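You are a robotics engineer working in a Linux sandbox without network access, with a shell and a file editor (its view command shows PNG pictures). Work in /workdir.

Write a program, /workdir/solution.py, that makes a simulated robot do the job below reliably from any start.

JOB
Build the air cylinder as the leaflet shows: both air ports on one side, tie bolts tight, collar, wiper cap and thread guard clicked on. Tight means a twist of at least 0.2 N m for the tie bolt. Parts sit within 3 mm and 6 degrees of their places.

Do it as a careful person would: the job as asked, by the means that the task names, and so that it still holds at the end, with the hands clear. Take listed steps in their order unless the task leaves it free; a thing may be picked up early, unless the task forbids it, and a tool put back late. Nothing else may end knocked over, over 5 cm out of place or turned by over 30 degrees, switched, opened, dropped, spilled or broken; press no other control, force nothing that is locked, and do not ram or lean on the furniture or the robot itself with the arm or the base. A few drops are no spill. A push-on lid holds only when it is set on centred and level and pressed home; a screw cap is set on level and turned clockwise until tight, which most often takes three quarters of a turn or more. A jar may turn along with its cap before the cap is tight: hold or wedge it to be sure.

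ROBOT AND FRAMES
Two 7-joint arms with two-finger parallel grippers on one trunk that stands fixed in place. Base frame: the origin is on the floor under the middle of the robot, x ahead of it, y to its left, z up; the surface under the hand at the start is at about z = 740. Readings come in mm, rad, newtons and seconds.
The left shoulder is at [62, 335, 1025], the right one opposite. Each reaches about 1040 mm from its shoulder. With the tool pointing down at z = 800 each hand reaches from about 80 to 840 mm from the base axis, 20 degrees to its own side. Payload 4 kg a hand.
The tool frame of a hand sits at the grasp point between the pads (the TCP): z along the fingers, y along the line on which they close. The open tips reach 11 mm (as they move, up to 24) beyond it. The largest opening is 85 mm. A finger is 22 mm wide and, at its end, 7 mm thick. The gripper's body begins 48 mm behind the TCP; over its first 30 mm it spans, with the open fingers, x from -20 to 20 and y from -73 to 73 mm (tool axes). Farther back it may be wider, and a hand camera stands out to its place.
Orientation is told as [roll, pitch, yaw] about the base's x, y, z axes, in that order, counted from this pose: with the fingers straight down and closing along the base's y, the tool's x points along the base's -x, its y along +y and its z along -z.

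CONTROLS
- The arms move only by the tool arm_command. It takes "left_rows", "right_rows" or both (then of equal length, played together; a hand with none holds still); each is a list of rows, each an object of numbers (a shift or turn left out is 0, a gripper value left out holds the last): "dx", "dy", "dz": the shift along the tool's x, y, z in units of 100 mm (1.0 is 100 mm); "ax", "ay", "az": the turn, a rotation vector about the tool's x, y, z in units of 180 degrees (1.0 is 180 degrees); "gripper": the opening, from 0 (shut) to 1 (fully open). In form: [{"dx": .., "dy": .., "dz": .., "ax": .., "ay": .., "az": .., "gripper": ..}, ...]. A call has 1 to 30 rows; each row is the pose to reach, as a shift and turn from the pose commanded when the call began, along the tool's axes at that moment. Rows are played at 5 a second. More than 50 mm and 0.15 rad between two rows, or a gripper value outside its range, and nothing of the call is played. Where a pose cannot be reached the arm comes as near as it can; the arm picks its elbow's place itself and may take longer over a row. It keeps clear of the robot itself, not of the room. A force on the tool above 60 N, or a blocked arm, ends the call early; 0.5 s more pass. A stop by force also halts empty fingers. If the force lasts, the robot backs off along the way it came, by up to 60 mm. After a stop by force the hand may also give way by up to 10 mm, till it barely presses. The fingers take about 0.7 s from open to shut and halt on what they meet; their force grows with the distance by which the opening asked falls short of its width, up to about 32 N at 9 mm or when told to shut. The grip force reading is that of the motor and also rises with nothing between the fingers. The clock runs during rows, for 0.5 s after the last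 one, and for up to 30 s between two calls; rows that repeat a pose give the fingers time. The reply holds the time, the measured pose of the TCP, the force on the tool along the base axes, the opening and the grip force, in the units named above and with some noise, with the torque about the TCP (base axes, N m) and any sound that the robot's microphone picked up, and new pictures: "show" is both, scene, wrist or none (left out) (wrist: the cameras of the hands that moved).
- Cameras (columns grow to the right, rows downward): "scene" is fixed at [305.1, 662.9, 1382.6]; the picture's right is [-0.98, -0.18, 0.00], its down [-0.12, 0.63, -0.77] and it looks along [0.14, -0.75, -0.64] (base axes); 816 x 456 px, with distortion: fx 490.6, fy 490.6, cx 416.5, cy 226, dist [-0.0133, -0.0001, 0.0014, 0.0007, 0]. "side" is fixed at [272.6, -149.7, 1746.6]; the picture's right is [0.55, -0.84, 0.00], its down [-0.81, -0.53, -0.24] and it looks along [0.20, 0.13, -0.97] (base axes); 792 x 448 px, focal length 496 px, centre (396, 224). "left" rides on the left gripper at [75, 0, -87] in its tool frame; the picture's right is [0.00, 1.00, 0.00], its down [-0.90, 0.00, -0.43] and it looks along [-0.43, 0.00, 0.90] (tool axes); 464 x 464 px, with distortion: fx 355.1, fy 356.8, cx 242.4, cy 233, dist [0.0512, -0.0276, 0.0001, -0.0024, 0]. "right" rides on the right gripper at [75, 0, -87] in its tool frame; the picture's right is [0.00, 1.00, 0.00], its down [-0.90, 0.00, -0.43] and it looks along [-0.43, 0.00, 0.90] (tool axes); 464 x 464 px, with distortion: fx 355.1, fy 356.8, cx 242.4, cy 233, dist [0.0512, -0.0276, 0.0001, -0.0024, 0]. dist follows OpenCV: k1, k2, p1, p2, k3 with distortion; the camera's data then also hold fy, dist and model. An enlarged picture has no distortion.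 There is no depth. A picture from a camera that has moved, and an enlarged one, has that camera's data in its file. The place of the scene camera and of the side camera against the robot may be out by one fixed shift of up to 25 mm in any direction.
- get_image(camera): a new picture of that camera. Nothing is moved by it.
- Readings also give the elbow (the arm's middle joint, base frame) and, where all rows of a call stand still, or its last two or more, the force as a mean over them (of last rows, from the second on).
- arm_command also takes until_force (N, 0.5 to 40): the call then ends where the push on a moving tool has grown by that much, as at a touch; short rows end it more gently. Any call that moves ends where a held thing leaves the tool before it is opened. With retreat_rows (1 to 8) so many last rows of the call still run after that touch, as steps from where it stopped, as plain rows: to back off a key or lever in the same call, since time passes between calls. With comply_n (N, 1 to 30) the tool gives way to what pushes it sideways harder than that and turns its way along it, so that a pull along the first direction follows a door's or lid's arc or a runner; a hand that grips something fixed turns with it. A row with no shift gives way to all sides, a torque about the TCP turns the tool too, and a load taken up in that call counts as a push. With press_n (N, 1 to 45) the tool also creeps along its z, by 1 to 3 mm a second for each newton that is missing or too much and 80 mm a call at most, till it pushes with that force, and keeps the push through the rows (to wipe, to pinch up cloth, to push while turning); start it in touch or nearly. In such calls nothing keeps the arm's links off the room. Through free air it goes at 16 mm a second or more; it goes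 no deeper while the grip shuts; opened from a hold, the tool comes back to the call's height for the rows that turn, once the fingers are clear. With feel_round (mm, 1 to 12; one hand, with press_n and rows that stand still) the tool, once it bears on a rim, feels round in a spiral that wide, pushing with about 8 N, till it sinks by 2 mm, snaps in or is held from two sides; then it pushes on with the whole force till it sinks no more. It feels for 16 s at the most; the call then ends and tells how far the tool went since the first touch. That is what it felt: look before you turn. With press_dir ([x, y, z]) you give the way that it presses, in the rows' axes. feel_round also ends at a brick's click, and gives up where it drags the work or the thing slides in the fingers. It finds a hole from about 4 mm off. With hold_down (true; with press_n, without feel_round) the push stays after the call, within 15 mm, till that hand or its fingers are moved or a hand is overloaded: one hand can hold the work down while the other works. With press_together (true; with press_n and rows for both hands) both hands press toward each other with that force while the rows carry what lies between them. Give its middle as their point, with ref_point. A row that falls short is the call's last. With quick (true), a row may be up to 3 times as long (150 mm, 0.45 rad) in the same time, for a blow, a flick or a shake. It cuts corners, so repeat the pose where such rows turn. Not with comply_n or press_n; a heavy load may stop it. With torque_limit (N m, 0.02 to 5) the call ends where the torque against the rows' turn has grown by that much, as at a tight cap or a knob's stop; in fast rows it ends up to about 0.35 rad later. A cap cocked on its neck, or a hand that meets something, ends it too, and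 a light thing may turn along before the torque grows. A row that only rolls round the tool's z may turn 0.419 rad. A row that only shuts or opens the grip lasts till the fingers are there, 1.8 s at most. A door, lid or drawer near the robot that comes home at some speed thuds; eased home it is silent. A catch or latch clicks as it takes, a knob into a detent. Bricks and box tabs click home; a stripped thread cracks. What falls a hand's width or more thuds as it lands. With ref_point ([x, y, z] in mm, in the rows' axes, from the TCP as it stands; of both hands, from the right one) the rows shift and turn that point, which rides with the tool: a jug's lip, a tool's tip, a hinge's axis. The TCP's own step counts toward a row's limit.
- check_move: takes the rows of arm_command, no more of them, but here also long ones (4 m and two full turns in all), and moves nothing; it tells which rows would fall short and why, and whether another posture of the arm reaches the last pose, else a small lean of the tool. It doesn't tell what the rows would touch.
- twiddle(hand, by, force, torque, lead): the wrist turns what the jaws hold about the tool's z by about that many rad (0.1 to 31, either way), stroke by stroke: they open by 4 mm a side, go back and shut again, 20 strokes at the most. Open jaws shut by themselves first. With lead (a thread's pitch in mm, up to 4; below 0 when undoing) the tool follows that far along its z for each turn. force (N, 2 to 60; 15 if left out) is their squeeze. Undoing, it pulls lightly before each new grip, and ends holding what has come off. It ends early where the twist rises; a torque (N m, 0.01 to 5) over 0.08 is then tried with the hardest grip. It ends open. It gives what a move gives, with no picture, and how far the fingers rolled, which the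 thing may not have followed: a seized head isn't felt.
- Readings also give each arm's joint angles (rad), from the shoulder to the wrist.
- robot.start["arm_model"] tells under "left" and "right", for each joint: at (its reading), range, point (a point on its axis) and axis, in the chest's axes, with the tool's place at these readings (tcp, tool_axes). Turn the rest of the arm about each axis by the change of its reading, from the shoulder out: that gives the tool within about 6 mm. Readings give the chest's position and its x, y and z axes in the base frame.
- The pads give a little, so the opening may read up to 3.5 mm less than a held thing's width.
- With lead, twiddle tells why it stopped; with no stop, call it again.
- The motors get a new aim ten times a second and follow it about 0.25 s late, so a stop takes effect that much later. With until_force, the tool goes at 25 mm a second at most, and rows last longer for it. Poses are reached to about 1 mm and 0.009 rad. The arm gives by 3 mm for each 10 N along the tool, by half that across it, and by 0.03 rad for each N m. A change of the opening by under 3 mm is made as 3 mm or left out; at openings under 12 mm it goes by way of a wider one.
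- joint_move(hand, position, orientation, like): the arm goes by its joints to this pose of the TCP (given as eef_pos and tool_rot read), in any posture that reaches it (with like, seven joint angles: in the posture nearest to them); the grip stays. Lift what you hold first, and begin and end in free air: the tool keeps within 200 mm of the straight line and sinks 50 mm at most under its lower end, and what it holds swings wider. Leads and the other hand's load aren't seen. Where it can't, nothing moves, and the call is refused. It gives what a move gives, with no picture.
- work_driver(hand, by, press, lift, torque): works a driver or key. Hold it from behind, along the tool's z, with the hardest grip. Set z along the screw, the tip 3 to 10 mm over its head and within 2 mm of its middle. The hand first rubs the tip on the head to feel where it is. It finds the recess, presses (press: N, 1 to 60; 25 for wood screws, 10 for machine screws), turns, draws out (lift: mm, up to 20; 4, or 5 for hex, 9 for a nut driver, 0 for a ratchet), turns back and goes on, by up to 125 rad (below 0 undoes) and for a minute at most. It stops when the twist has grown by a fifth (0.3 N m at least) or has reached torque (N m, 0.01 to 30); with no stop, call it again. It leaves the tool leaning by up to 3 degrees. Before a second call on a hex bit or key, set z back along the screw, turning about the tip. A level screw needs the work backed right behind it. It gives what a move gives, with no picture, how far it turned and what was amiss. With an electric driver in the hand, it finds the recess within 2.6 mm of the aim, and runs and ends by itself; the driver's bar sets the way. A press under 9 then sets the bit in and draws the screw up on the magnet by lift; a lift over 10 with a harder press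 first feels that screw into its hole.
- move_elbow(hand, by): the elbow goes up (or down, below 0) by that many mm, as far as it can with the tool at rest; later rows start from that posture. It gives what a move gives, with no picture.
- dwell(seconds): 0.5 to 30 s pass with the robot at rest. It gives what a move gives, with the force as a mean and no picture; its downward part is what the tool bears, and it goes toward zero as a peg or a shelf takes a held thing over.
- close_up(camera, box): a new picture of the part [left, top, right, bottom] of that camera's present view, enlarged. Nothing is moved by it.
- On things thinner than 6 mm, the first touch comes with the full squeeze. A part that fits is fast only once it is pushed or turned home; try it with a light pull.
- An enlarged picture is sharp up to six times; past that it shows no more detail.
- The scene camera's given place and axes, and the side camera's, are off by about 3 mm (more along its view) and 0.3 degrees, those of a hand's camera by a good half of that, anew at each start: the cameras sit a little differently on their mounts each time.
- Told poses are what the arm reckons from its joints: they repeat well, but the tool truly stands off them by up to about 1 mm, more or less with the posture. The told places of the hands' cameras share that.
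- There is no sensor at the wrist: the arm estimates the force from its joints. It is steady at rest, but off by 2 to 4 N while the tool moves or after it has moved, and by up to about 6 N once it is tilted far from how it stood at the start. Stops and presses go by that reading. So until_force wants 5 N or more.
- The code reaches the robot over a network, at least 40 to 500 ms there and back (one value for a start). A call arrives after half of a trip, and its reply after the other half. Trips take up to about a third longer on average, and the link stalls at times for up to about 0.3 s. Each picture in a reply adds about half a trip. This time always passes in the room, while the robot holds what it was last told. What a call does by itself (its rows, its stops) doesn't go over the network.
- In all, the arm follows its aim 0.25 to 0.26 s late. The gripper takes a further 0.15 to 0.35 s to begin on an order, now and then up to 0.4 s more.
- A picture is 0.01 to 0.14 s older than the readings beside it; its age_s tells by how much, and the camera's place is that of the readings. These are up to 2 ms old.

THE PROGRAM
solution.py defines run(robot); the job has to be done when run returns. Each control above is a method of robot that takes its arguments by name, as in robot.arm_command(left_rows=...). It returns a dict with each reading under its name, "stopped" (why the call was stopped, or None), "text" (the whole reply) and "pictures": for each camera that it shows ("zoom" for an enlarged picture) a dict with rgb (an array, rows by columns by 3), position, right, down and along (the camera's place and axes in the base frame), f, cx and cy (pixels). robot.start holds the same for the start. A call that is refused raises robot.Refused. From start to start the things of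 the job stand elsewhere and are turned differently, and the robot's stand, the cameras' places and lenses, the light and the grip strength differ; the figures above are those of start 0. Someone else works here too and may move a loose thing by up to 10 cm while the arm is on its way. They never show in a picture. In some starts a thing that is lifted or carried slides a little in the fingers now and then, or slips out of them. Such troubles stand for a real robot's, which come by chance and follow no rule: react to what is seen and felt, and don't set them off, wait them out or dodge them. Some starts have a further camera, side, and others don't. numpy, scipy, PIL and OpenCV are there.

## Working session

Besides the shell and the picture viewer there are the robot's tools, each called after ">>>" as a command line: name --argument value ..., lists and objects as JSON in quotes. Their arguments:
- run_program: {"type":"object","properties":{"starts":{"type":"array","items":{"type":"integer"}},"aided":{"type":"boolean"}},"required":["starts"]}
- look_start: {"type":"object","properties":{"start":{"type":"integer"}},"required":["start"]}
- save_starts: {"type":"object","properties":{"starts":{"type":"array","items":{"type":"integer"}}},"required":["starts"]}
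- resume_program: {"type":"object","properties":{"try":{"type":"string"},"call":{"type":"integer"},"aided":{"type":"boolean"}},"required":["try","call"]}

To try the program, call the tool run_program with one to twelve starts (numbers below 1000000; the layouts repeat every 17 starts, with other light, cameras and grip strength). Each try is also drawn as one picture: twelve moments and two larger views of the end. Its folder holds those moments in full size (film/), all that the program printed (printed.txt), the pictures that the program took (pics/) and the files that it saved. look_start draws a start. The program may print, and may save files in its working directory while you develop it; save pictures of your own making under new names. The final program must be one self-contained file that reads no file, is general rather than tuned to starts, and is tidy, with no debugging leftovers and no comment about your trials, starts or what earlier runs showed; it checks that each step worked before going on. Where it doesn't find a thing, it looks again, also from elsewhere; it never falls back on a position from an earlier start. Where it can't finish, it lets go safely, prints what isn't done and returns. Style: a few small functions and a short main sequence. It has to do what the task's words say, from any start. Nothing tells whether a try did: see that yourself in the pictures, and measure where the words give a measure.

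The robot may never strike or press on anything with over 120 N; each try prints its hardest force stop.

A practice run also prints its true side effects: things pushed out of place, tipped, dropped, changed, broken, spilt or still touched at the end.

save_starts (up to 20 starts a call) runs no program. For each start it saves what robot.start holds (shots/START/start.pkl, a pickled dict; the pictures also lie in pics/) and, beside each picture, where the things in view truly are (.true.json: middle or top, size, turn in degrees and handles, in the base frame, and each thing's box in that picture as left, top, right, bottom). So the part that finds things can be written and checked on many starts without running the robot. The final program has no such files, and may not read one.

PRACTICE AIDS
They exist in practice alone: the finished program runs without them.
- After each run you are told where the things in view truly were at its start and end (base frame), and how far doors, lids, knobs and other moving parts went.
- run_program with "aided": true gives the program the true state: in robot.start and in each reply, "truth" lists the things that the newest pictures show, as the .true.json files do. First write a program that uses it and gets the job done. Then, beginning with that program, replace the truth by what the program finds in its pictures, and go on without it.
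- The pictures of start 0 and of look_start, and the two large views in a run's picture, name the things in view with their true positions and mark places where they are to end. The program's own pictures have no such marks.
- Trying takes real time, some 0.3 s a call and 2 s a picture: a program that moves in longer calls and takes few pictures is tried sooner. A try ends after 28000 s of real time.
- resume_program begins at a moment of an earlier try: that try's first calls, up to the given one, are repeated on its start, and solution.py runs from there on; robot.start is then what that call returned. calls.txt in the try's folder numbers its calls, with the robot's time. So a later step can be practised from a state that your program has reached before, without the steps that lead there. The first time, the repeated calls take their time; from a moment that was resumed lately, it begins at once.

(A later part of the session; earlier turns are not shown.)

```bash
cd /workdir && cat src/d_bench.py
```

```text
# ---------------------------------------------------------------- the bench

MARGINS = (-2, 0, 2, 4, 8, 14, 24)
CROWDING = np.array([np.inf, 16, 8, 4, 2, 0.8, 0.3, 0])  # cost by the number of margins that are kept
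RACK_TOP = np.array([(-25, -43, 42), (25, -43, 42), (25, -267, 42), (-25, -267, 42)], float)
LEAFLET_FACE = np.array([(0, -210, 1), (0, 210, 1), (145, 210, 251), (145, -210, 251)], float)
RAILS = 13.7  # the barrel seal is laid out on two rails of this height
# Distinct colours come first, so that the grey parts are looked for among fewer things.
PLAIN_FIRST = ('barrel seal', 'stepped seal', 'piston seal', 'piston seal', 'bumper ring', 'wiper cap', 'thread guard',
               'collar', 'magnet ring', 'guide bush', 'head', 'base', 'piston disc', 'guide ring', 'barrel', 'piston rod',
               *['tie bolt'] * 4)


class Relief:
    """Height maps of what stands on the bench, widened by each of the margins."""
    CORNER, CELL = np.array([0, -750]), 2.0

    def __init__(self, solids):
        top = np.full((750, 600), TABLE, np.float32)
        for solid in sorted(solids, key=lambda s: s[:, 2].max()):
            cells = np.rint((solid[:, :2] - self.CORNER) / self.CELL).astype(np.int32)
            cv2.fillConvexPoly(top, cv2.convexHull(cells), float(solid[:, 2].max()))
        discs = [cv2.getStructuringElement(cv2.MORPH_ELLIPSE, (abs(m) + 1,) * 2) for m in MARGINS]
        self.maps = [(cv2.erode if m < 0 else cv2.dilate)(top, disc) for m, disc in zip(MARGINS, discs)]

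    def cells(self, P):
        i, j = np.moveaxis(np.rint((P[..., :2] - self.CORNER) / self.CELL).astype(int), -1, 0)
        return j.clip(0, 749) * 600 + i.clip(0, 599)

    def room(self, P):
        """The level distance from each point to the nearest thing."""
        free = (self.maps[1] <= TABLE).astype(np.uint8)
        return self.CELL * cv2.distanceTransform(free, cv2.DIST_L2, 5).take(self.cells(P))

    def rises(self, P, slack=np.inf):
        """For each margin: how far each set of points has to go up to keep it. `slack` caps the margin below."""
        cells, z = self.cells(P), P[..., 2]
        return np.array([(top.take(cells) + np.minimum(m, slack) - z).max(-1) for m, top in zip(MARGINS, self.maps)])

    def crowding(self, P, slack=np.inf):
        return CROWDING[(self.rises(P, slack) <= 0.01).sum(0)]


class Bench:
    """What stands where: the furniture, the loose parts, and the cylinder as far as it is built."""

    def __init__(self):
        self.rack = self.leaflet = None
        self.loose, self.built = [], []

    @property
    def base(self):
        return self.built[0]

    def add(self, part):
        (self.built if part.name == 'base' else self.loose).append(part)

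    def remove(self, part):
        self.loose, self.built = ([p for p in parts if p is not part] for parts in (self.loose, self.built))

    def missing(self):
        known = [part.name for part in self.loose + self.built]
        return [name for name in SHAPES if known.count(name) < PLAIN_FIRST.count(name)]

    def on_rack(self, P):
        return self.rack[0] + np.asarray(P, float) @ self.rack[1].T

    def racked(self, views):
        """The bolts that stand in the rack."""
        slots = [Part('tie bolt', self.on_rack((0, -71 - 56 * k, 5.5)), self.rack[1]) for k in range(4)]
        return [bolt for score, bolt in (best_sight(views, slot, 5) for slot in slots) if score > 0.25]

    def fixtures(self):
        at, Q = self.leaflet
        slabs = [at + box((x - 2, 280 - 0.8 * x), (-212, 212), (0, 1.75 * (x + 10))) @ Q.T for x in range(0, 150, 10)]
        return slabs + [self.on_rack(box((-26, 26), ys, (0, top))) for ys, top in (((-267, -43), 42), ((-345, -267), 26))]

    def surroundings(self):
        """The stand of the barrel seal, the table's two open edges, the two walls, and the work place beyond the tape."""
        return [self.on_rack(box(*spans)) for spans in (
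            ((-26, 26), (-43, 38), (0, RAILS - 1)),
            ((-340, 335), (-465, -436), (0, 0.1)), ((-500, -310), (-460, 900), (0, 0.1)),
            ((-900, 500), (-800, -457), (0, 900)), ((335, 600), (-800, 900), (0, 900)),
            ((-320, 335), (460, 900), (0, 80)), ((80, 335), (460, 900), (0, 300)))]

    def solids(self, without=()):
        return self.fixtures() + [s for part in self.loose + self.built if part not in without for s in part.solids()]

    def relief(self, without=()):
        return Relief(self.solids(without) + self.surroundings() if self.rack else [])

    def beside(self, point):
        """The solids other than those that stand round this point."""
        return self.solids([part for part in self.loose + self.built if gap(part.at, point) < 10])

    def flush_with(self, goal):
        """The built parts that the fingers come down on by design when they set a part on the cylinder."""
        on_cylinder = self.built and gap(goal.at, self.base.at) < 45
        return [part for part in self.built if on_cylinder and part.name not in ('piston rod', 'tie bolt')]

    def in_front_of(self, part, height):
        """What may cover a view from above onto the part at this height."""
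        return [np.maximum(s, [-np.inf, -np.inf, height]) for s in self.solids([part]) if s[:, 2].max() > height + 1]

    def area(self, near=np.zeros(3), reach=np.inf):
        """The x range and the y range of the work place, or of what lies within reach of a point."""
        low, high = self.on_rack([(-345, -465, 0), (335, 450, 0)])
        return tuple(zip(np.maximum(low, near - reach), np.minimum(high, near + reach)))[:2]

    def free_places(self):
        return self.on_rack(list(product(range(-280, 200, 12), range(-390, 340, 12), [0])))

    def exposure(self, P):
        """How deep these points lie in the strip along the table's open edges, from where a dropped part may go over."""
        return np.maximum([-180, -350] - ((P - self.rack[0]) @ self.rack[1])[..., :2], 0).sum(-1)

    def shift_cylinder(self, anchor, at, Q):
        """Takes the built parts along to where one of them has been seen."""
        spin, old = rz(heading(Q @ anchor.Q.T)), anchor.at.copy()
        for part in self.built:
            part.at, part.Q = np.append(at[:2], old[2]) + spin @ (part.at - old), spin @ part.Q

    def anchor(self):
        """The square part that is on top of the cylinder, by which it is located."""
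        return [part for part in self.built if part.shape.plate][-1]

    def summit(self):
        return max(s[:, 2].max() for part in self.built for s in part.solids())

    def find_fixtures(self, views):
        at, Q, score = locate(views, RACK_TOP, (650, -90, TABLE), 240)
        if score < 0.8:
            raise Trouble('the bolt rack is not in sight')
        self.rack = at, Q
        self.leaflet = locate(views, LEAFLET_FACE, self.on_rack((100, 165, 0)), 90)[:2]

    def find(self, views, name):
        found = [c for view in views * (name != 'tie bolt') for c in upright_candidates(view, name, TABLE, self.area())
                 if gap(c[1].at, self.rack[0]) > 35]
        if name == 'barrel seal':
            found += [c for view in views for c in upright_candidates(view, name, TABLE + RAILS, self.area())
                      if gap(c[1].at, self.rack[0]) < 25]
        score, part = max(found, key=lambda t: t[0], default=(0, None))
        return part if score > 0.4 else None

    def perches(self, area):
        """Points over an area at which the middle of a fallen part may be: just above the table or above other things."""
        P = np.stack(np.meshgrid(*(np.arange(*span, 4) for span in (*area, (TABLE + 4, TABLE + 200)))), -1).reshape(-1, 3)
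        relief = Relief(self.fixtures()[-2:] + [s for part in self.loose + self.built for s in part.solids()])
        return P[P[:, 2] < relief.maps[-1].take(relief.cells(P)) + 28]

    def lookalikes(self, name):
        """The solids of the known things that could be taken for this part."""
        shape, parts = SHAPES[name], self.loose + self.built
        if shape.colour is METAL:
            return self.solids() + self.surroundings()[:3]
        return (self.fixtures()[:-2] + [p.solids()[-1] for p in parts if p.shape.plate]
                + [s for p in parts if hue_match(np.array([*p.shape.colour, 0]), shape) > 0.1 for s in p.solids()])

    def hints(self, views, name):
        """The places at which a part that does not stand on the table is most likely to be."""
        views, found = [view.hide_only(self.lookalikes(name)) for view in views], []
        if name not in LONG:
            return blobs(views, name, self.perches(self.area()))
        for _, part in settled(views, long_guesses(views, name, self.area())):
            found += [part.middle] * all(gap(part.middle, other) > 50 for other in found)
        return found[:3]

    def identify(self, views, name, near):
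        """The pose in which close views of a place show a part best, and its score. Standing on the table is favoured."""
        views, area = [view.hide_only(self.lookalikes(name)) for view in views], self.area(near, 90)
        if name in LONG:
            guesses = long_guesses(views, name, self.area(near, 170))
        else:
            middle = blobs(views, name, self.perches(area))[0]
            guesses = short_guesses([view.hide_only(self.in_front_of(None, middle[2] + 6)) for view in views], name, middle)
        found = [c for c in settled(views, guesses) if np.vstack(c[1].solids())[:, 2].min() > TABLE - 9]
        for view in views * (name != 'tie bolt'):
            found += [(1.2 * agreement(views, part), part) for _, part in upright_candidates(view, name, TABLE, area, 1)]
        score, part = max(found, key=lambda t: t[0], default=(0, None))
        if part and part.shape.plate:
            face_port(views[0], part)
        elif part and part.shape.reversible and part.Q[2, 2] < 0:
            part.at, part.Q = part.reversed()
        return score, part

    def follow_cylinder(self, views):
        """Looks for the cylinder if it does not stand where it stood."""
        anchor = self.anchor()
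        if best_sight(views, anchor, 4)[0] < 0.3:
            found = [c for view in views for c in upright_candidates(view, anchor.name, anchor.at[2], self.area())]
            score, seen = max((c for c in found if gap(c[1].at, anchor.at) < 130), key=lambda t: t[0], default=(0, None))
            if score > 0.3:
                self.shift_cylinder(anchor, seen.at, seen.Q)

    def update(self, views, afresh):
        """Confirms the known parts, and looks for the others standing on the table."""
        def hide(solids):
            for view in views:
                view.hide(solids)

        if self.rack is None:
            self.find_fixtures(views)
        hide(self.fixtures()[:-2])
        if self.built:
            self.follow_cylinder(views)
        wanted = sorted(PLAIN_FIRST, key=self.missing().count)  # a lost part is easily taken for one that is not
        known, doubtful, self.loose = self.loose, [], self.racked(views)
        for part in [part for part in known if part.gauge is not KNOB and not (afresh and part.upright)]:
            score, moved = best_sight(views, part, 4)
            (self.loose if score > 0.4 else doubtful).append(moved if score > 0.4 else part)
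        for part in self.built + self.loose:
            if part.name in wanted:
                wanted.remove(part.name)
                hide(part.solids())
            else:
                self.remove(part)
        for name in wanted:
            if name != 'barrel seal':
                hide(self.fixtures()[-2:] + self.surroundings()[:1])
            part = self.find(views, name) or next((p for p in doubtful if p.name == name and p not in self.loose), None)
            if part:
                self.add(part)
                hide(part.solids())
```

```bash
cd /workdir && cat src/e_arm.py src/f_plan.py
```

```text
# ---------------------------------------------------------------- the arms

CAMERA = np.array([75.0, 0.0, -87.0])
OPTICS = np.array([[0, 1, 0], [-0.9024, 0, -0.431], [-0.431, 0, 0.9024]])  # the camera's right, down and along
UPPER_ARM, FOREARM, WRIST, EASY_REACH = 420.8, 314.3, 309.5, 722
SHOULDER_TORQUE = 33.8  # N m, the most that leaves enough for lifting
OPEN = 85


def tip(opening):
    """How far the finger tips stand beyond the TCP."""
    return np.sqrt(57.15 ** 2 - (opening / 2 - 5.5) ** 2) - 32.25


def gripper(opening, end, step=np.inf, inset=0):
    """Solids of the hand in the tool frame, with the finger tips at `end`."""
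    w = opening / 2
    finger = ((11, w + inset, w + 8, end - 14, end), (11, w + inset, w + 13, end - 38, end - 14),
              (18, w + inset, w + 30, -48, end - 36), (18, 42, 50 + 0.55 * w, -66, -48), (18, 42, 66 + 0.17 * w, -96, -66))
    body = ((-20, 20), (-42, 42), (-103, -48)), ((-55, -27), (-18, 18), (-121, -85)), ((65, 99), (-15, 15), (-119, -85))
    wrist = box((30, 77), (-48, 48), (-165, -140), 2 * step), np.vstack([circle(r, z) for r, z in (
        (38, -103), (38, -140), (46, -170), (46, -220), (50, -290), (50, -360))])
    return ([box((-x, x), (side * a, side * b), (low, high), step) for x, a, b, low, high in finger for side in (-1, 1)]
            + [box(*spans, step) for spans in body] + list(wrist))


class Arm:
    """An arm with its gripper and camera.

    `load` is the part that it holds, in the tool frame, at the opening `hold`; `release` is the opening that lets it go;
    `source` is that part as it lay, with the pose in which it was gripped.
    """

    def __init__(self, robot, hand):
        self.robot, self.hand, side = robot, hand, 1 if hand == 'left' else -1
        self.shoulder = robot.start['chest position'] + np.array([60, 330 * side, 0])
        self.rest, self.other_rest = np.array([240, 330 * side, 1120]), np.array([240, -330 * side, 1120])
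        self.signs = np.array([-side, 1, side, 1, side, 1, side])
        self.lens, self.correction, self.grey = robot.start['pictures'][hand], np.zeros(6), None
        self.load, self.hold, self.release, self.source = None, 0, OPEN, None
        self.sounds, self.mishaps, self.mount = '', [], LEVEL
        self.read(robot.start)
        self.mount = self.poses(self.joints[None])[1][0].T @ self.R

    def read(self, reply, aim=None):
        """Takes in a reply. `aim` is the pose that was commanded, and is kept unless the tool has not got there."""
        self.at = np.array(reply[self.hand + '_eef_pos'])
        self.R = Rotation.from_euler('xyz', reply[self.hand + '_tool_rot']).as_matrix() @ DOWN
        self.aim = aim if aim and not reply['stopped'] and np.linalg.norm(aim[0] - self.at) < 2.5 else (self.at, self.R)
        self.joints, self.width = reply[self.hand + '_joint angles'] * self.signs, reply[self.hand + '_width']
        self.sounds += str(reply.get('heard', ''))
        if self.load and self.width < self.hold - 4:
            name = self.load.name
            self.grip(min(self.hold + 8, OPEN))
            raise Trouble(f'the {name} slipped out of the fingers')
        return reply['stopped'] or ''

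    def poses(self, joints):
        """The tool poses for rows of joint angles."""
        upper = Rotation.from_euler('ZYZ', joints[:, :3])
        fore = upper * Rotation.from_euler('Y', joints[:, 3:4])
        R = (fore * Rotation.from_euler('ZYZ', joints[:, 4:])).as_matrix() @ self.mount
        return self.shoulder + UPPER_ARM * upper.apply(UP) + FOREARM * fore.apply(UP) + WRIST * R[..., 2], R

    def posture(self, at, R):
        """The joint angles, elbow up, for one tool pose or for many."""
        d = at - WRIST * R[..., 2] - self.shoulder
        elbow = np.arccos(np.clip(((d * d).sum(-1) - UPPER_ARM ** 2 - FOREARM ** 2) / (2 * UPPER_ARM * FOREARM), -1, 1))
        swing = np.arctan2(d[..., 1], d[..., 0])
        lift = np.arctan2(gap(d, 0), d[..., 2]) - np.arctan2(FOREARM * np.sin(elbow), UPPER_ARM + FOREARM * np.cos(elbow))
        fore = Rotation.from_euler('ZY', np.stack([swing, lift + elbow], -1))
        wrist = (fore.inv() * Rotation.from_matrix(R @ self.mount.T)).as_euler('ZYZ')
        return np.concatenate([np.stack([swing, lift, 0 * lift, elbow], -1), wrist], -1)

    def forearm(self, at, R):
        """For many tool poses, points under the forearm and to the right of the elbow, which wanders if the wrist is straight."""
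        joints = self.posture(at, R)
        elbow = self.shoulder + UPPER_ARM * Rotation.from_euler('ZY', joints[:, :2]).apply(UP)
        beside = elbow + np.outer(np.where(joints[:, 5] < 0.45, 295, 115), [0, -1, 0])
        below = np.linspace(at - WRIST * R[..., 2], elbow, 12, axis=1)[:, :8, None] + [-58 * UP, *circle(41, -41, 8)]
        return np.hstack([beside[:, None], below.reshape(len(at), -1, 3)])

    def strain(self, at, R, weight=0):
        """Zero for a comfortable pose, more near the arm's limits or after a mishap there, infinite beyond the limits."""
        elbow, twist, bend, roll = np.moveaxis(abs(self.posture(at, R)[..., 3:]), -1, 0)
        wrist = at - WRIST * R[..., 2]
        apart = np.minimum(gap(at, self.other_rest), gap(wrist, self.other_rest))
        torque = (30.6 * gap(wrist, self.shoulder) + (10 + weight) * gap(at, self.shoulder)) / 1000
        room = np.array([elbow - 0.25, 2.5 - elbow, (2.8 - twist) / 3, (bend - 0.25) / 1.5, 1.97 - bend, (2.8 - roll) / 1.5,
                         apart / 300 - 0.7, (SHOULDER_TORQUE - torque) / 5])
        mishaps = sum((gap(at, place) < 40) & ((R * axes).sum((-2, -1)) > 2.85) for place, axes in self.mishaps)
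        return np.where(room.min(0) > 0, 2 * np.maximum(0, 0.4 - room).sum(0) + mishaps, np.inf)

    def mishap(self, text):
        """A trouble that may be due to the present pose, which is less liked from now on."""
        self.mishaps.append((self.at, self.R))
        return Trouble(text)

    def within_reach(self, at, R):
        """The orientation tipped, wrist toward the shoulder, until the arm reaches the place in it."""
        for _ in range(2):
            d = at - WRIST * R[..., 2] - self.shoulder
            axis, excess = np.cross(R[..., 2], unit(d)), np.linalg.norm(d, axis=-1) - EASY_REACH
            R = turn(axis * np.clip(excess / WRIST / (axis * axis).sum(-1), 0, 0.5)[..., None]) @ R
        return R

    def play(self, path, opening=None, **options):
        """Runs through tool poses, and returns why it stopped early, if it did."""
        for first in range(0, len(path), 30):
            rows, (start, axes) = [], self.aim
            for at, R in path[first:first + 30]:
                shift, spin = (at - start) @ axes / 100, Rotation.from_matrix(axes.T @ R).as_rotvec() / np.pi
                rows.append(dict(zip(('dx', 'dy', 'dz', 'ax', 'ay', 'az'), [*shift.tolist(), *spin.tolist()])))
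            if opening is not None:
                rows[0]['gripper'] = min(float(opening) / OPEN, 1.0)
            reply = self.robot.arm_command(**{self.hand + '_rows': rows}, **options)
            stopped = self.read(reply, (at, R))
            if stopped:
                return stopped
        return ''

    def move(self, at, R=None, step=40, touch=None, opening=None):
        """Goes straight to a pose. With `touch` (N) it stops on contact, and tells whether it did.

        The force reading wanders, so a contact far from the goal counts only when it is met twice.
        """
        R, met = self.aim[1] if R is None else R, np.inf
        for _ in range(5):
            start, axes = self.aim
            spin = Rotation.from_matrix(R @ axes.T).as_rotvec()
            n = int(max(np.linalg.norm(at - start) / step, np.linalg.norm(spin) / 0.14)) + 1
            path = [(start + (at - start) * k / n, turn(spin * k / n) @ axes) for k in [*range(1, n + 1), n]]
            stopped = self.play(path, opening, **({'until_force': touch} if touch else {}))
            short = np.linalg.norm(at - self.at)
            if touch and 'force' in stopped:
                if short < 9 or short > met - 4:
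                    return True
                met = short
            elif stopped and 'held thing' not in stopped:
                raise self.mishap(stopped)
            elif not stopped and (short < 2.5 or touch and short < 6):
                return short >= 2.5 and touch < 10
        raise self.mishap(f'the {self.hand} hand falls short of its goal')

    def jump(self, at, R, joints, splits=2):
        """Goes to a pose by the joints; in stages, and at last in straight steps, if the swing is refused."""
        try:
            stopped = self.read(self.robot.joint_move(
                hand=self.hand, position=at.tolist(), like=(joints * self.signs).tolist(),
                orientation=Rotation.from_matrix(R @ DOWN).as_euler('xyz').tolist()), (at, R))
        except self.robot.Refused:
            way = np.linspace(self.joints, joints, 5)[1:]
            poses = list(zip(*self.poses(way)))
            if splits:
                self.jump(*poses[1], way[1], splits - 1)
                return self.jump(at, R, joints, splits - 1)
            for pose in poses[:-1] + [(at, R)]:
                self.move(*pose)
            return
        if stopped and 'held thing' not in stopped:
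            raise self.mishap(stopped)
        if stopped:
            self.jump(at, R, joints)

    def rise(self, height):
        self.move(self.aim[0] + height * UP, step=8)

    def grip(self, opening):
        self.load = None
        self.play([self.aim] * 4, opening)

    def let_go(self):
        self.grip(self.release)
        self.rise(25)

    def press(self, force, **options):
        """Pushes straight down with a steady force."""
        self.play([self.aim] * 9, press_n=force, press_dir=(-UP @ self.R).tolist(), **options)
        self.aim = self.at, self.R

    def carry(self, part):
        """Takes note of where the held part is."""
        self.load = Part(part.name, (part.at - self.at) @ self.R, self.R.T @ part.Q)

    def held(self):
        return Part(self.load.name, self.at + self.R @ self.load.at, self.R @ self.load.Q)

    def solids(self):
        return [self.at + solid @ self.R.T for solid in gripper(self.width, tip(self.width) + 1)[:11]]

    def picture(self):
        return View(self.robot.get_image(camera=self.hand)['pictures'][self.hand], self.correction).hide_hand(self.solids())

    def zoom(self, points, margin):
        """An enlarged picture of these points and of so many mm round them."""
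        d = ((points - self.at) @ self.R - CAMERA) @ OPTICS.T
        scale, side = self.lens['f'] / d[:, 2:].clip(20), len(self.lens['rgb']) - 1
        uv = [self.lens['cx'], self.lens['cy']] + scale * d[:, :2]
        low, high = (uv - margin * scale).min(0).clip(0, side), (uv + margin * scale).max(0).clip(0, side)
        size = int(max(side / 6, *(high - low)))
        left, top = ((low + high - size) / 2).clip(0, side - size).astype(int).tolist()
        reply = self.robot.close_up(camera=self.hand, box=[left, top, left + size, top + size])
        return View(reply['pictures']['zoom'], self.correction, self.grey).hide_hand(self.solids())


# ---------------------------------------------------------------- planning

@dataclass(frozen=True)
class Recipe:
    """How a part is held and set in. Heights count from its underside."""
    width: float            # between the pads while it is held
    tips: float = 1         # height of the finger tips
    aim: float = 0          # how far above its seat it is brought before it is let go
    slop: float = 2         # how much higher than that it may come to rest
    free: float = 0         # the height on the cylinder from which it may be left to slide down
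    squeeze: float = 0      # the opening that is asked for to hold it
    lean: float = 0.6       # the most that the hand may lean
    sides: tuple = ()       # heights at which it may also be held from the side
    inside: float = 0       # for a soft ring that is held by its bore: the opening at which the fingers are free in it
    wall: float = 0         # for a soft ring that is held by its wall: how far that is from its axis
    weight: float = 0       # N
    clicks: bool = False
    flips: bool = False     # whether it may be held like this while it is upside down, too
    faces: bool = False     # whether it is held between its two faces instead, as it stands on its rim


GRIP_ON_KNOB = 153
RECIPES = {
    'base': Recipe(80, 15, lean=0.75, weight=12),
    'barrel seal': Recipe(31, 0.5, aim=3, slop=8, squeeze=35, lean=0, inside=26),
    'bumper ring': Recipe(31, 0, aim=6.5, squeeze=31, lean=0.45),
    'piston rod': Recipe(16, 131, aim=-4, slop=14, sides=(110, 85), weight=4),
    'piston seal': Recipe(48.8, free=84, lean=0.75),
    'guide ring': Recipe(48.8, free=84, lean=0.75),
    'magnet ring': Recipe(47, free=84, lean=0.75),
    'piston disc': Recipe(48.3, free=180),
    'collar': Recipe(28, aim=2, free=180, clicks=True),
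    'barrel': Recipe(57, 79, free=58, sides=(70,)),
    'stepped seal': Recipe(20.6, 2.3, aim=3.5, slop=6, squeeze=24.6, lean=0, inside=17.6),
    'head': Recipe(34, 28, aim=-2, slop=5, lean=0.45, weight=4.5),
    'tie bolt': Recipe(24.8, 141, aim=-2, slop=8, sides=(GRIP_ON_KNOB,)),
    'guide bush': Recipe(23.2, 18, aim=-2, slop=4.5, sides=(22,)),
    'wiper cap': Recipe(32.4, 2, aim=5, slop=6, clicks=True),
    'thread guard': Recipe(19, 4, aim=8, slop=6, clicks=True),
}
# Further holds on a fallen part, which only serve to set it down elsewhere.
SPARE_HOLDS = {
    'barrel seal': Recipe(3.5, -2.5, lean=1, wall=26),
    'bumper ring': Recipe(31, squeeze=31, sides=(4, 9)),
    'piston seal': Recipe(48.8, sides=(4, 9)),
    'guide ring': Recipe(48.8, sides=(4, 9)),
    'magnet ring': Recipe(47, sides=(4, 8)),
    'piston disc': Recipe(48.3, sides=(4, 8)),
    'collar': Recipe(28, 0, lean=1, sides=(5, 10), flips=True),
    'barrel': Recipe(57, 79, sides=(48,)),
    'stepped seal': Recipe(9, 0.5, lean=1, wall=24.5, flips=True),
    'head': Recipe(34, 27, lean=1),
    'tie bolt': Recipe(6, 141, lean=-1, sides=(115, 85, 55)),
    'guide bush': Recipe(23.2, 18, sides=(14,)),
    'wiper cap': Recipe(32.4, 1, lean=1, sides=(6.5, 12), flips=True),
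    'thread guard': Recipe(19, 4, lean=1, sides=(4, 9, 13.5), flips=True),
}
CRUISE = 960  # things are carried above this height
CLICK = 30    # N, the push that takes a snap fit home


def spread(name, recipe):
    """The opening with which a part is approached and let go."""
    across = 2 * SHAPES[name].face[1] if recipe.tips < 2 and not recipe.wall else 0
    return recipe.inside or min(OPEN, max(recipe.width, across) + 14)


@lru_cache(None)
def cloud(opening, width):
    """Points on the hand, and for each the clearance that it should keep below itself."""
    P = np.vstack(gripper(opening, tip(width), 8, 3))
    return P, 0.15 * (tip(width) - P[:, 2])


def upright_grasp(name, lean, tips, width):
    """A part in the frame of a hand that leans over it, with the fingers' lowest corner at height `tips`.

    The part's axis runs through the middle of what the pads cover of it.
    """
    R, side, slope = tool(0, lean), np.copysign(1, lean), np.tan(abs(lean)) + 1e-9
    depth = 0.6 * min(SHAPES[name].height - tips, 20)
    inward = (min(depth / slope, 22 / np.cos(lean) - depth * slope) - depth * slope) / 2
    return Part(name, (R @ [11 * side, 0, tip(width)] + [side * inward, 0, -tips]) @ R, R.T)


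def grasps(name, recipe):
    """The ways to hold a part, with their costs. One that is pressed on while it is held needs a nearly upright hand."""
    if recipe.faces:
        shape, frames = SHAPES[name], [along(np.array([0, side, 0])) for side in (-1, 1)]
        return [(2, Part(name, (tip(recipe.width) + shape.radius - 12) * UP - Q @ shape.middle, Q)) for Q in frames]
    most = 0.15 if recipe.clicks and not recipe.free else recipe.lean
    leans = [0] + [side * lean for lean in (0.07, 0.15, 0.3, 0.45, 0.6, 0.75, 1) for side in (1, -1)]
    found = [(0, upright_grasp(name, lean, recipe.tips, recipe.width)) for lean in leans if abs(lean) <= most]
    found += [(0, Part(name, *grasp.reversed())) for _, grasp in found if recipe.flips]
    if recipe.wall:
        found = [(0, Part(name, grasp.at + [0, y, 0], grasp.Q)) for _, grasp in found for y in (-recipe.wall, recipe.wall)]
    for depth, height, lean, side in product((7, 3), recipe.sides, np.radians(np.arange(30, 140, 15)), (-1, 1)):
        R = tool(0, side * lean)
        found.append((3.5 - depth / 2, Part(name, np.array([0, 0, tip(recipe.width) - depth]) - height * UP @ R, R.T)))
    return found


def shows_tip(grasp):
    """Whether the camera sees the far end of a bolt that is held like this, past its knob."""
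    end, knob = (unit(grasp.point([0, 0, height]) - CAMERA) for height in (0, GRIP_ON_KNOB))
    return end @ OPTICS[2] > 0.87 and end @ knob < np.cos(0.2)


def tool_pose(grasp, part, spin=LEVEL):
    """Where the tool is while it has this grasp on the part, for one spin about the part's axis or for many."""
    R = part.Q @ spin @ grasp.Q.T
    return part.at - R @ grasp.at, R


def placed(points, at, R):
    return at[..., None, :] + points @ np.swapaxes(R, -1, -2)


def way_up(arm, at, R, points, floor):
    """Poses that take the points straight up above `floor`, tipped where the arm's reach ends."""
    height = np.maximum(floor - placed(points, at, R)[..., 2].min(-1), 0)[..., None]
    return [(at + share * height * UP, arm.within_reach(at + share * height * UP, R)) for share in (0.25, 0.5, 0.75, 1)]


def effort(arm, relief, at, R, hand, lift=0, load=None):
    """The cost of working at each of these tool poses, of rising from it by `lift`, and of the way on up."""
    weight = RECIPES[load.name].weight if load else 0
    cost = 1.5 * np.arccos(np.clip(-R[:, 2, 2], -1, 1)) + arm.strain(at, R, weight) + arm.strain(at + lift * UP, R, weight)
    cost += relief.crowding(arm.forearm(at, R)) + np.where(abs(R[:, 2, 1]) < 0.3, 0, np.inf)
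    k = np.isfinite(cost)
    if k.any():
        points = np.vstack([hand[0][::2], *(load.solids() if load else [])])
        way = way_up(arm, (at + lift * UP)[k], R[k], points, CRUISE)
        crowding = relief.crowding(placed(hand[0], at[k], R[k]), hand[1])
        for stop, tipped in way:
            angle = np.linalg.norm(tipped[..., 2] - R[k, :, 2], axis=1)
            if angle.max() > 0.01:
                crowding = np.maximum(crowding, np.where(angle > 0.01, relief.crowding(placed(points, stop, tipped)), 0))
        cost[k] += crowding + angle + arm.strain(stop, tipped) / 2
    return cost


def clearing(part):
    """How far above the grasp the hand looks at a part, which is also how far it first lifts it."""
    return max(50, part.shape.height - RECIPES[part.name].tips + 25) if part.upright else 70


@dataclass
class Plan:
    cost: float
    arm: Arm = None
    recipe: Recipe = None
    grasp: Part = None
    spin: np.ndarray = None  # about the part's axis, between its pose in the grasp and its goal
    rise: float = 0          # how far above its aim the part is let go, for the hand to stay off the rod


def plan_carry(cell, part, goal, entry, recipe):
    """The cheapest way to carry a part to `goal`, coming down from the height `entry`."""
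    bench, hand = cell.bench, cloud(spread(part.name, recipe), recipe.width)
    spins = np.array([rz(a) for a in ((0, np.pi) if part.name == 'base' else SPINS)])
    hollow = [p for p in bench.built if recipe.inside and p.name == 'barrel' and gap(p.at, part.at) < 12]
    around = bench.relief([part] + hollow)
    beside = bench.relief([part] + bench.flush_with(goal))
    best, aim = Plan(np.inf), goal.raised(max(recipe.aim, 0))
    for (dislike, grasp), arm in product(grasps(part.name, recipe), cell.arms):
        if goal.gauge is KNOB and not shows_tip(grasp):
            continue
        take = dislike + effort(arm, around, *tool_pose(grasp, part, spins), hand, clearing(part), grasp)
        if take.min() >= best.cost:
            continue
        at, R = tool_pose(grasp, aim, spins)
        rises = beside.rises(placed(hand[0][hand[0][:, 2] < -47], at, R)).clip(0)[..., None] * bool(recipe.free)
        rise, clear = rises[3], np.minimum(rises[-1], rises[3] + 20)
        put = effort(arm, beside, at + clear * UP, R, hand, np.maximum(entry + 12 - aim.at[2] - clear, 0), grasp)
        put += (0.01 * rise + 8 * (rise > max(TABLE + recipe.free - aim.at[2], 0)))[:, 0]
        i, j = [(take + put).argmin()] * 2 if part.shape.plate else (take.argmin(), put.argmin())
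        cost = take[i] + put[j] + cell.change_over(arm)
        if cost < best.cost:
            held = Part(part.name, grasp.at, grasp.Q @ spins[i].T)
            best = Plan(cost, arm, recipe, held, spins[j] @ spins[i].T, rise[j, 0])
    return best


def plan_look(cell, arms, target, yaws, leans, distances, unlike=()):
    """The cost, the arm and the tool pose of the best view of a point, preferably unlike some earlier views."""
    choices = list(product(yaws, leans, distances))
    R = np.array([tool(yaw, lean) for yaw, lean, _ in choices])
    at = np.array([target - Rk @ (CAMERA + distance * OPTICS[2]) for Rk, (_, _, distance) in zip(R, choices)])
    liking = np.array([abs(lean - leans[0]) * 5 + abs(distance - distances[0]) / 80 for _, lean, distance in choices])
    liking += sum(30 * np.exp(9 * (R @ OPTICS[2] @ unit(target - view.eye) - 1)) for view in unlike)
    relief, eyes = cell.bench.relief(), at + R @ CAMERA
    in_way = Relief(cell.bench.beside(target)).rises(np.linspace(target, eyes, 40, axis=1)[:, 8:])[5] > 0
    costs = liking + 4 * in_way + [effort(arm, relief, at, R, cloud(OPEN, OPEN)) + cell.change_over(arm) for arm in arms]
    i, k = np.unravel_index(costs.argmin(), costs.shape)
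    return costs[i, k], arms[i], at[k], R[k]


def remoteness(cell, places):
    """How far beyond the comfortable reach of both arms these places lie."""
    near, far = np.sort([gap(places, arm.shoulder) for arm in cell.arms], 0)
    return np.maximum(0, far - 620) + 3 * np.maximum(0, near - 610)


def free_spots(cell, part, Q):
    """Clear places on the table for a part in this orientation, the best first, with their costs."""
    places, relief, r = cell.bench.free_places(), cell.bench.relief([part]), 0.7 * part.shape.radius
    outline = np.vstack([box((-r, r), (-r, r), (0, part.shape.height), 14), *part.shape.hulls]) @ Q.T
    room = relief.room(places[:, None] + outline).min(1)
    costs = 60 / room.clip(1, 70) + remoteness(cell, places) / 15 + gap(places, [450, 0, 0]) / 300
    costs[room <= 8] = np.inf
    spots, underside = [], (np.vstack(part.shape.hulls) @ Q.T)[:, 2].min()
    while len(spots) < 3 and np.isfinite(costs.min()):
        k = costs.argmin()
        spots.append((costs[k], Part(part.name, places[k] - underside * UP, Q)))
        costs[gap(places, places[k]) < 50] = np.inf
    return spots


def plan_aside(cell, part):
    """The cheapest way to carry a part to a clear place, and that place.

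    It is stood up there if it can be; or else let go aslant, so that it falls onto its underside; or else laid down.
    """
    shape = part.shape
    slants = [slant for slant in (0.6, 1.05, 1.25) if slant < np.arctan2(shape.radius, shape.height / 2) - 0.1]
    yaws = SPINS[::6] if shape.plate and not part.upright else [0]
    poses = [(0, rz(heading(part.Q) + yaw)) for yaw in yaws if part.name != 'tie bolt']
    recipes = [replace(RECIPES[part.name], aim=0, free=0, clicks=False)]
    if not part.upright:
        poses += [(6 + 4 * slant ** 2 + 3 * np.cos(yaw), rz(yaw) @ ry(slant))
                  for slant, yaw in product(slants + [np.pi / 2] + [np.pi] * int(tilt(part.Q) > 2.8), SPINS[::6])]
        recipes += [SPARE_HOLDS[part.name]] if part.name in SPARE_HOLDS else []
        recipes += [Recipe(shape.height, 2, faces=True)] if shape.height < 30 else []
    best = np.inf, Plan(np.inf), None
    for dislike, Q in sorted(poses, key=lambda t: t[0]):
        for (cost, goal), recipe in product(free_spots(cell, part, Q), recipes):
            if dislike + cost < best[0]:
                plan = plan_carry(cell, part, goal.raised(1), TABLE, recipe)
                best = min(best, (dislike + cost + plan.cost, plan, goal), key=lambda t: t[0])
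    return best[1:]
```

```bash
cd /workdir && cat src/g_moves.py
```

```text
# ---------------------------------------------------------------- moving and looking

class Cell:
    """The robot at its bench. One arm works at a time while the other one rests."""

    def __init__(self, robot):
        self.robot, self.bench = robot, Bench()
        self.arms = Arm(robot, 'left'), Arm(robot, 'right')
        self.faults = Trouble, robot.Refused, ValueError  # the last one from a fit that has nothing to go by
        self.views = []      # those of the last survey
        self.witness = None  # the arm that last located the cylinder; the two arms reckon a little differently

    def change_over(self, arm):
        return 0.5 * (gap(arm.at, arm.rest) < 10)

    def park(self, but=None):
        for arm in self.arms[::-1]:
            if arm is not but and gap(arm.at, arm.rest) > 10:
                self.swing(arm, arm.rest, tool(np.pi), None if arm.load else OPEN)

    def travel(self, arm, at, R, opening=None):
        self.park(but=arm)
        self.swing(arm, at, R, opening)

    def swing(self, arm, at, R, opening):
        """Goes up, across by the joints on a path that is clear, and carefully down to a pose."""
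        relief = self.bench.relief()
        points = np.vstack([cloud(OPEN, 0)[0][::3], *(arm.load.solids() if arm.load else [])])

        def route(at, R, floor, inward):
            way = way_up(arm, at, R, points, floor)
            top, tipped = way[-1]
            inside = top + inward * unit(([400, 0, 0] - top) * [1, 1, 0])
            return (way[-1:] if np.allclose(tipped, R) else way) + [(inside, tipped)] * (inward > 0)

        for floor, inward in ((CRUISE, 0), (CRUISE + 40, 0), (CRUISE + 40, 60), (CRUISE + 80, 90)):
            for stop, tipped in route(*arm.aim, floor, inward):
                if np.linalg.norm(stop - arm.at) > 3:
                    arm.move(stop, tipped)
            *down, top = route(at, R, floor, inward)
            if relief.crowding(placed(points, *arm.poses(np.linspace(arm.joints, arm.posture(*top), 24)))).max() < 1:
                break
        arm.jump(*top, arm.posture(*top))
        for pose in down[::-1] + [(at, R)]:
            if arm.move(*pose, touch=12, opening=opening):
                raise arm.mishap('something is in the way of the hand')


def survey(cell, count):
    """Pictures the bench from above with both hands, and takes note of what stands where.

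    Surveys in a row are made from different places, and every other one trusts nothing that was found before.
    """
    R, views, shift = tool(np.pi, -0.445), [], ((0, 0), (-50, 60), (20, -50))[count % 3]
    cell.park()
    for arm, places in zip(cell.arms, (((450, 180), (700, 180), (450, -80)), ((700, -100), (720, -360), (450, -350)))):
        for place in places:
            at = np.append(np.add(place, shift), 1190) - R @ CAMERA
            cell.travel(arm, at, arm.within_reach(at, R), OPEN)
            views.append(arm.picture())
        arm.grey = np.median([view.grey for view in views[-3:]], 0)
    cell.views = views
    cell.bench.update(views, afresh=count % 2)


def examine(cell, name, near):
    """Looks at a place from three sides, and then more closely if the part is small.

    Returns how well the part is seen there, and the part in whatever pose it has, or None.
    """
    arms, best, part = cell.arms, 0, None
    for reach, distances in ((130, (300, 340, 380)), (35, (240, 280, 330, 380)))[:1 if name not in SMALL else 2]:
        views = []
        for _ in range(3):
            cost, arm, at, R = plan_look(cell, arms, near, SPINS, (0.1, 0.3, -0.1, -0.3), distances, views)
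            if np.isfinite(cost):
                cell.travel(arm, at, R, OPEN)
                arms, views = [arm], views + [arm.zoom(near[None], reach)]
        score, seen = cell.bench.identify(views, name, near) if views else (0, None)
        if score < 0.22:
            break
        best, part, near = max(best, score), seen, seen.middle
    return best, part


def retrieve(cell, name):
    """Finds out where and how the loose parts of this name lie, after one may have been dropped or knocked over.

    A faint sighting only counts if no better one turns up.
    """
    def note(score, part):
        if score > 0.33:
            bench.add(part)
        elif part:
            faint.append((score, part))

    bench, faint = cell.bench, []
    for part in [part for part in bench.loose if part.name == name and part.gauge is not KNOB]:
        bench.remove(part)
        score, seen = examine(cell, name, part.middle)
        note(score, (seen or part).like(part))
    sources = [arm.source[0].middle for arm in cell.arms if arm.source and arm.source[0].name == name]
    for near in bench.hints(cell.views, name) + sources if name in bench.missing() else []:
        if name in bench.missing():
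            note(*examine(cell, name, near))
    for _, part in sorted(faint, key=lambda t: -t[0]):
        if name in bench.missing() and all(gap(p.middle, part.middle) > 10 for p in bench.loose if p.name == name):
            bench.add(part)


def look(cell, arm, part, reach, play):
    """A close look at a part: its pose, how well that fits, and the picture."""
    view = arm.zoom(part.showpiece(), reach + 4)
    view.hide(cell.bench.in_front_of(part, part.point([0, 0, part.shape.face[2]])[2]))
    view.hide(arm.held().solids() if arm.load else [])
    at, Q, score = view.fit(part.gauge, part.at, part.Q, reach, play)
    return Part(part.name, at, Q), score, view


def locate_cylinder(cell, arm):
    """Measures where the cylinder stands, if the arm's camera has enough of it in sight."""
    anchor = cell.bench.anchor()
    seen, score, view = look(cell, arm, anchor, 6, (2, 2, 0.4, 0, 0, 0.03))
    if view.in_sight(anchor) > 0.2:
        if score < 0.3:
            raise Trouble('the cylinder does not stand where it stood')
        cell.bench.shift_cylinder(anchor, seen.at, seen.Q)
        cell.witness = arm


def view_cylinder(cell, arms, target, yaws=SPINS):
    """Brings the camera of one of the arms to bear on a point of the cylinder, locates it, and returns that arm."""
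    _, arm, at, R = plan_look(cell, arms, target, yaws, (0.3, 0.15, 0.45, 0), (210, 250, 290, 330))
    cell.travel(arm, at, R, OPEN)
    locate_cylinder(cell, arm)
    return arm


def calibrate(cell, arm):
    """Finds how the arm's camera truly sits on its mount, by looking at one part from four sides."""
    def plan(part):
        return [plan_look(cell, [arm], part.point([0, 0, part.shape.face[2]]), SPINS[6 * k:6 * k + 5], (0, 0.2, -0.2, -0.4),
                          np.array([0, 30, -30, 70]) + (190, 260)[k % 2]) for k in range(4)]

    def misses(x):
        spots = []
        for picture, spot in sightings:
            told, true = View(picture), View(picture, x[:6])
            spots.append(true.eye + true.axes @ told.axes.T @ (spot - told.eye) - x[6:])
        return np.r_[np.ravel(spots) / 0.2, x[:3] / 2, x[3:6] / 0.25, (x[8] - part.point(mark)[2]) / 0.5]

    names = 'base', 'head', 'piston disc', 'guide ring', 'magnet ring'
    parts = [p for p in cell.bench.built + cell.bench.loose if p.name in names]
    part = min(parts, key=lambda p: max(gap(p.at, arm.shoulder), 560) + 150 * (not p.shape.plate))
    mark, sightings, arm.correction = [0, 0, part.shape.face[2]], [], np.zeros(6)
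    for cost, _, at, R in plan(part):
        if np.isfinite(cost):
            cell.travel(arm, at, R, OPEN)
            seen, score, view = look(cell, arm, part, 9, (3, 3, 3, 0.003, 0.003, 0.05))
            if score < 0.2:
                raise Trouble(f'the {part.name} is not where it was')
            sightings.append((view.told, seen.point(mark)))
    if len(sightings) < 3:
        raise Trouble(f'the {part.name} cannot be seen from enough sides')
    arm.correction = least_squares(misses, np.r_[np.zeros(6), sightings[0][1]]).x[:6]


def measure_load(arm):
    """Measures how the held part sits in the fingers."""
    part = arm.held()
    soft = RECIPES[part.name].squeeze and not RECIPES[part.name].inside
    squash = arm.R @ np.diag([1, (arm.width / 2 + 0.4) / part.shape.radius if soft else 1, 1]) @ arm.R.T
    play = (1.5, 1, 1.5, 0, 0, 0) if part.gauge is KNOB else (1.5, 1, 1.5, 0.015, 0.05, 0.015)
    view = arm.zoom(part.showpiece(), 10)
    at, Q, score = view.fit(part.gauge, part.at, squash @ part.Q, 5, play, 4.5, arm.R)
    if score < 0.35:
        at, Q, score = view.fit(part.gauge, part.at, squash @ part.Q, 7, play, 13.5, arm.R)
    if not credible(view, Part(part.name, at, Q), score) and (RECIPES[part.name].squeeze or score < 0.25):
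        raise Trouble(f'the {part.name} is not seen in the fingers')
    arm.carry(Part(part.name, at, Rotation.from_matrix(np.linalg.solve(squash, Q)).as_matrix()))
    if part.gauge is KNOB:
        measure_tip(arm)


def find_tip(view, bolt):
    """The held bolt swung about its knob to where the view shows its tip, and the score."""
    knob = bolt.point([0, 0, GRIP_ON_KNOB])

    def swung(end):
        Q = turn(np.cross(bolt.Q[:, 2], unit(knob - end))) @ bolt.Q
        return knob - GRIP_ON_KNOB * Q[:, 2], Q

    at, Q = swung(view.search(bolt.shape, bolt.at, bolt.Q, 20, pivot=GRIP_ON_KNOB)[0])
    found = []
    for offset in (0, 16, -16):  # one end of the thread is easily taken for the other
        sight = at + offset * Q[:, 2] - view.eye
        guess = view.eye + sight * ((at - view.eye) @ Q[:, 2]) / (sight @ Q[:, 2])
        end, score = view.search(THREAD, *swung(guess), 7, GRIP_ON_KNOB)
        seen = Part(bolt.name, *swung(end))
        goes_on = view.search(STUB, seen.point([0, 0, -16]), seen.Q, 0)[1]
        found.append((score - max(goes_on, 0) / 2, seen))
    return max(found, key=lambda t: t[0])


def measure_tip(arm):
    """Measures where a held bolt points to. Its tip is seen against three backgrounds, lest their edges mislead."""
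    (home, R), layers = arm.aim, []
    for shift in sorted((45, -45, 80, -80), key=lambda y: arm.strain(home + y * R[:, 1], R) + abs(y) / 50)[:2] + [0]:
        arm.move(home + shift * R[:, 1])
        view = arm.zoom(arm.held().point([(0, 0, -10), (0, 0, 20)]), 22)
        layers.append(view.rgb)
    view.layers = layers
    score, bolt = find_tip(view, arm.held())
    if score < 0.2:
        raise Trouble('the tip of the bolt is not seen')
    arm.carry(bolt)


def lift_off(cell, arm, height):
    """Lifts the held part by a height, and takes it in from the table's edges meanwhile, as far as the way is clear."""
    (start, R), part, bench, shift = arm.aim, arm.held(), cell.bench, height * UP
    if bench.exposure(part.middle) > 0 and not bench.flush_with(part):
        hand, relief = cloud(arm.release, RECIPES[part.name].width), bench.relief()
        shifts = np.array(list(product(range(0, 140, 20), (0, 20, -20, 40, -40, 60, -60), [height])))
        ways = placed(np.vstack([hand[0], *arm.load.solids()]), np.linspace(start, start + shifts, 16, axis=1), R)
        costs = effort(arm, relief, start + shifts, np.array([R] * len(shifts)), hand, 0, arm.load)
        costs += bench.exposure(part.middle + shifts) / 25 + gap(shifts, 0) / 100
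        costs[1:][relief.crowding(ways[1:]).max(1) > 1] = np.inf
        shift = shifts[costs.argmin()]
    arm.move(start + shift, step=15)


def pick(cell, part, plan):
    """Looks at a part once more from close by, grips it and lifts it."""
    arm, recipe, lift = plan.arm, plan.recipe, clearing(part) * UP
    at, R = tool_pose(plan.grasp, part)
    arm.release = spread(part.name, recipe)
    cell.travel(arm, at + lift, R, arm.release)
    seen, score, view = look(cell, arm, part, 8 if part.upright else 4, (2, 2, 0.2, 0, 0, 0.05 * bool(part.shape.plate)))
    if not credible(view, seen, score) or part.name in SMALL and part.upright and score < 0.33:
        raise Trouble(f'the {part.name} is not where it was')
    part.at, part.Q = seen.at, seen.Q
    at, R = tool_pose(plan.grasp, part)
    into_bore = recipe.inside or recipe.wall
    outward = part.Q[:, 2] * np.sign(part.Q[2, 2]) if into_bore else UP
    arm.move(at + lift - 10 * UP, R)
    for depth in ([-14] if outward[2] < 0.99 else []) + [4 if recipe.inside else 0]:
        if arm.move(at - depth * outward, step=4, touch=6) and (arm.at - at) @ outward > 2.5:
            raise arm.mishap(f'the fingers do not get down round the {part.name}')
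    arm.grip(recipe.squeeze)
    if abs(arm.width - max(recipe.width, recipe.squeeze)) > 2.5 + 0.06 * recipe.width:
        arm.grip(arm.release)
        raise arm.mishap(f'the fingers missed the {part.name}')
    cell.bench.remove(part)
    arm.carry(part)
    arm.hold, arm.source = arm.width, (part, arm.at, arm.R)
    arm.move(at + 20 * UP, step=5)
    lift_off(cell, arm, clearing(part) - 20)


def lower(arm, height, slop):
    """Lowers the held part to a height, feeling for the hole if it meets a rim. Tells whether it got near enough."""
    for feel in (False,) if arm.load.name == 'tie bolt' else (False, False, True):
        if feel:
            arm.press(8, feel_round=4)
        arm.move(arm.aim[0] - max(arm.held().at[2] - height, 0) * UP, step=3, touch=6)
        if arm.held().at[2] < height + slop:
            return True
    return False


def put(cell, plan, goal, entry):
    """Lowers the held part from the height `entry` to the pose that `goal()` gives, and lets go of it."""
    arm, recipe, name = plan.arm, plan.recipe, plan.arm.load.name

    def pose(height):
        return tool_pose(arm.load, goal().raised(height - goal().at[2]), plan.spin)

    on_cylinder = cell.bench.flush_with(goal())
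    cell.travel(arm, *pose(entry + 12))
    for _ in range(3):
        if on_cylinder or goal().upright and name in LONG:
            measure_load(arm)
        if on_cylinder:
            locate_cylinder(cell, arm)
        aim = goal().at[2] + recipe.aim + plan.rise
        arm.move(*pose(max(entry, aim) + 5), step=15)
        if lower(arm, aim, recipe.slop + plan.rise / 2):
            break
        arm.rise(entry + 12 - arm.held().at[2])
    else:
        raise Trouble(f'the {name} does not go in')
    if recipe.clicks and not recipe.free:
        arm.press(CLICK)
    arm.let_go()


def set_aside(cell, part, plan, goal):
    """Carries a part to another place on the table."""
    pick(cell, part, plan)
    put(cell, replace(plan, recipe=replace(plan.recipe, aim=-3, slop=8 if goal.upright else 20)), lambda: goal, goal.at[2])
    cell.bench.add(goal if goal.upright else (examine(cell, goal.name, goal.middle)[1] or goal).like(goal))


def put_back(cell):
    """Returns whatever is held to where it was taken from, as it was gripped or else as it has been seen since."""
    for arm in cell.arms:
        if arm.load:
            part, *gripped = arm.source
            for at, R in (gripped, tool_pose(arm.load, part)):
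                cell.travel(arm, at + clearing(part) * UP, R)
                if lower(arm, part.at[2] - 3, 12):
                    break
            cell.bench.add(part)
            arm.let_go()


def set_down(cell):
    """Lowers whatever is still held onto what is below it."""
    for arm in cell.arms:
        if arm.load:
            arm.move(arm.at - (arm.held().at[2] - TABLE) * UP, step=5, touch=6)
            arm.let_go()
```

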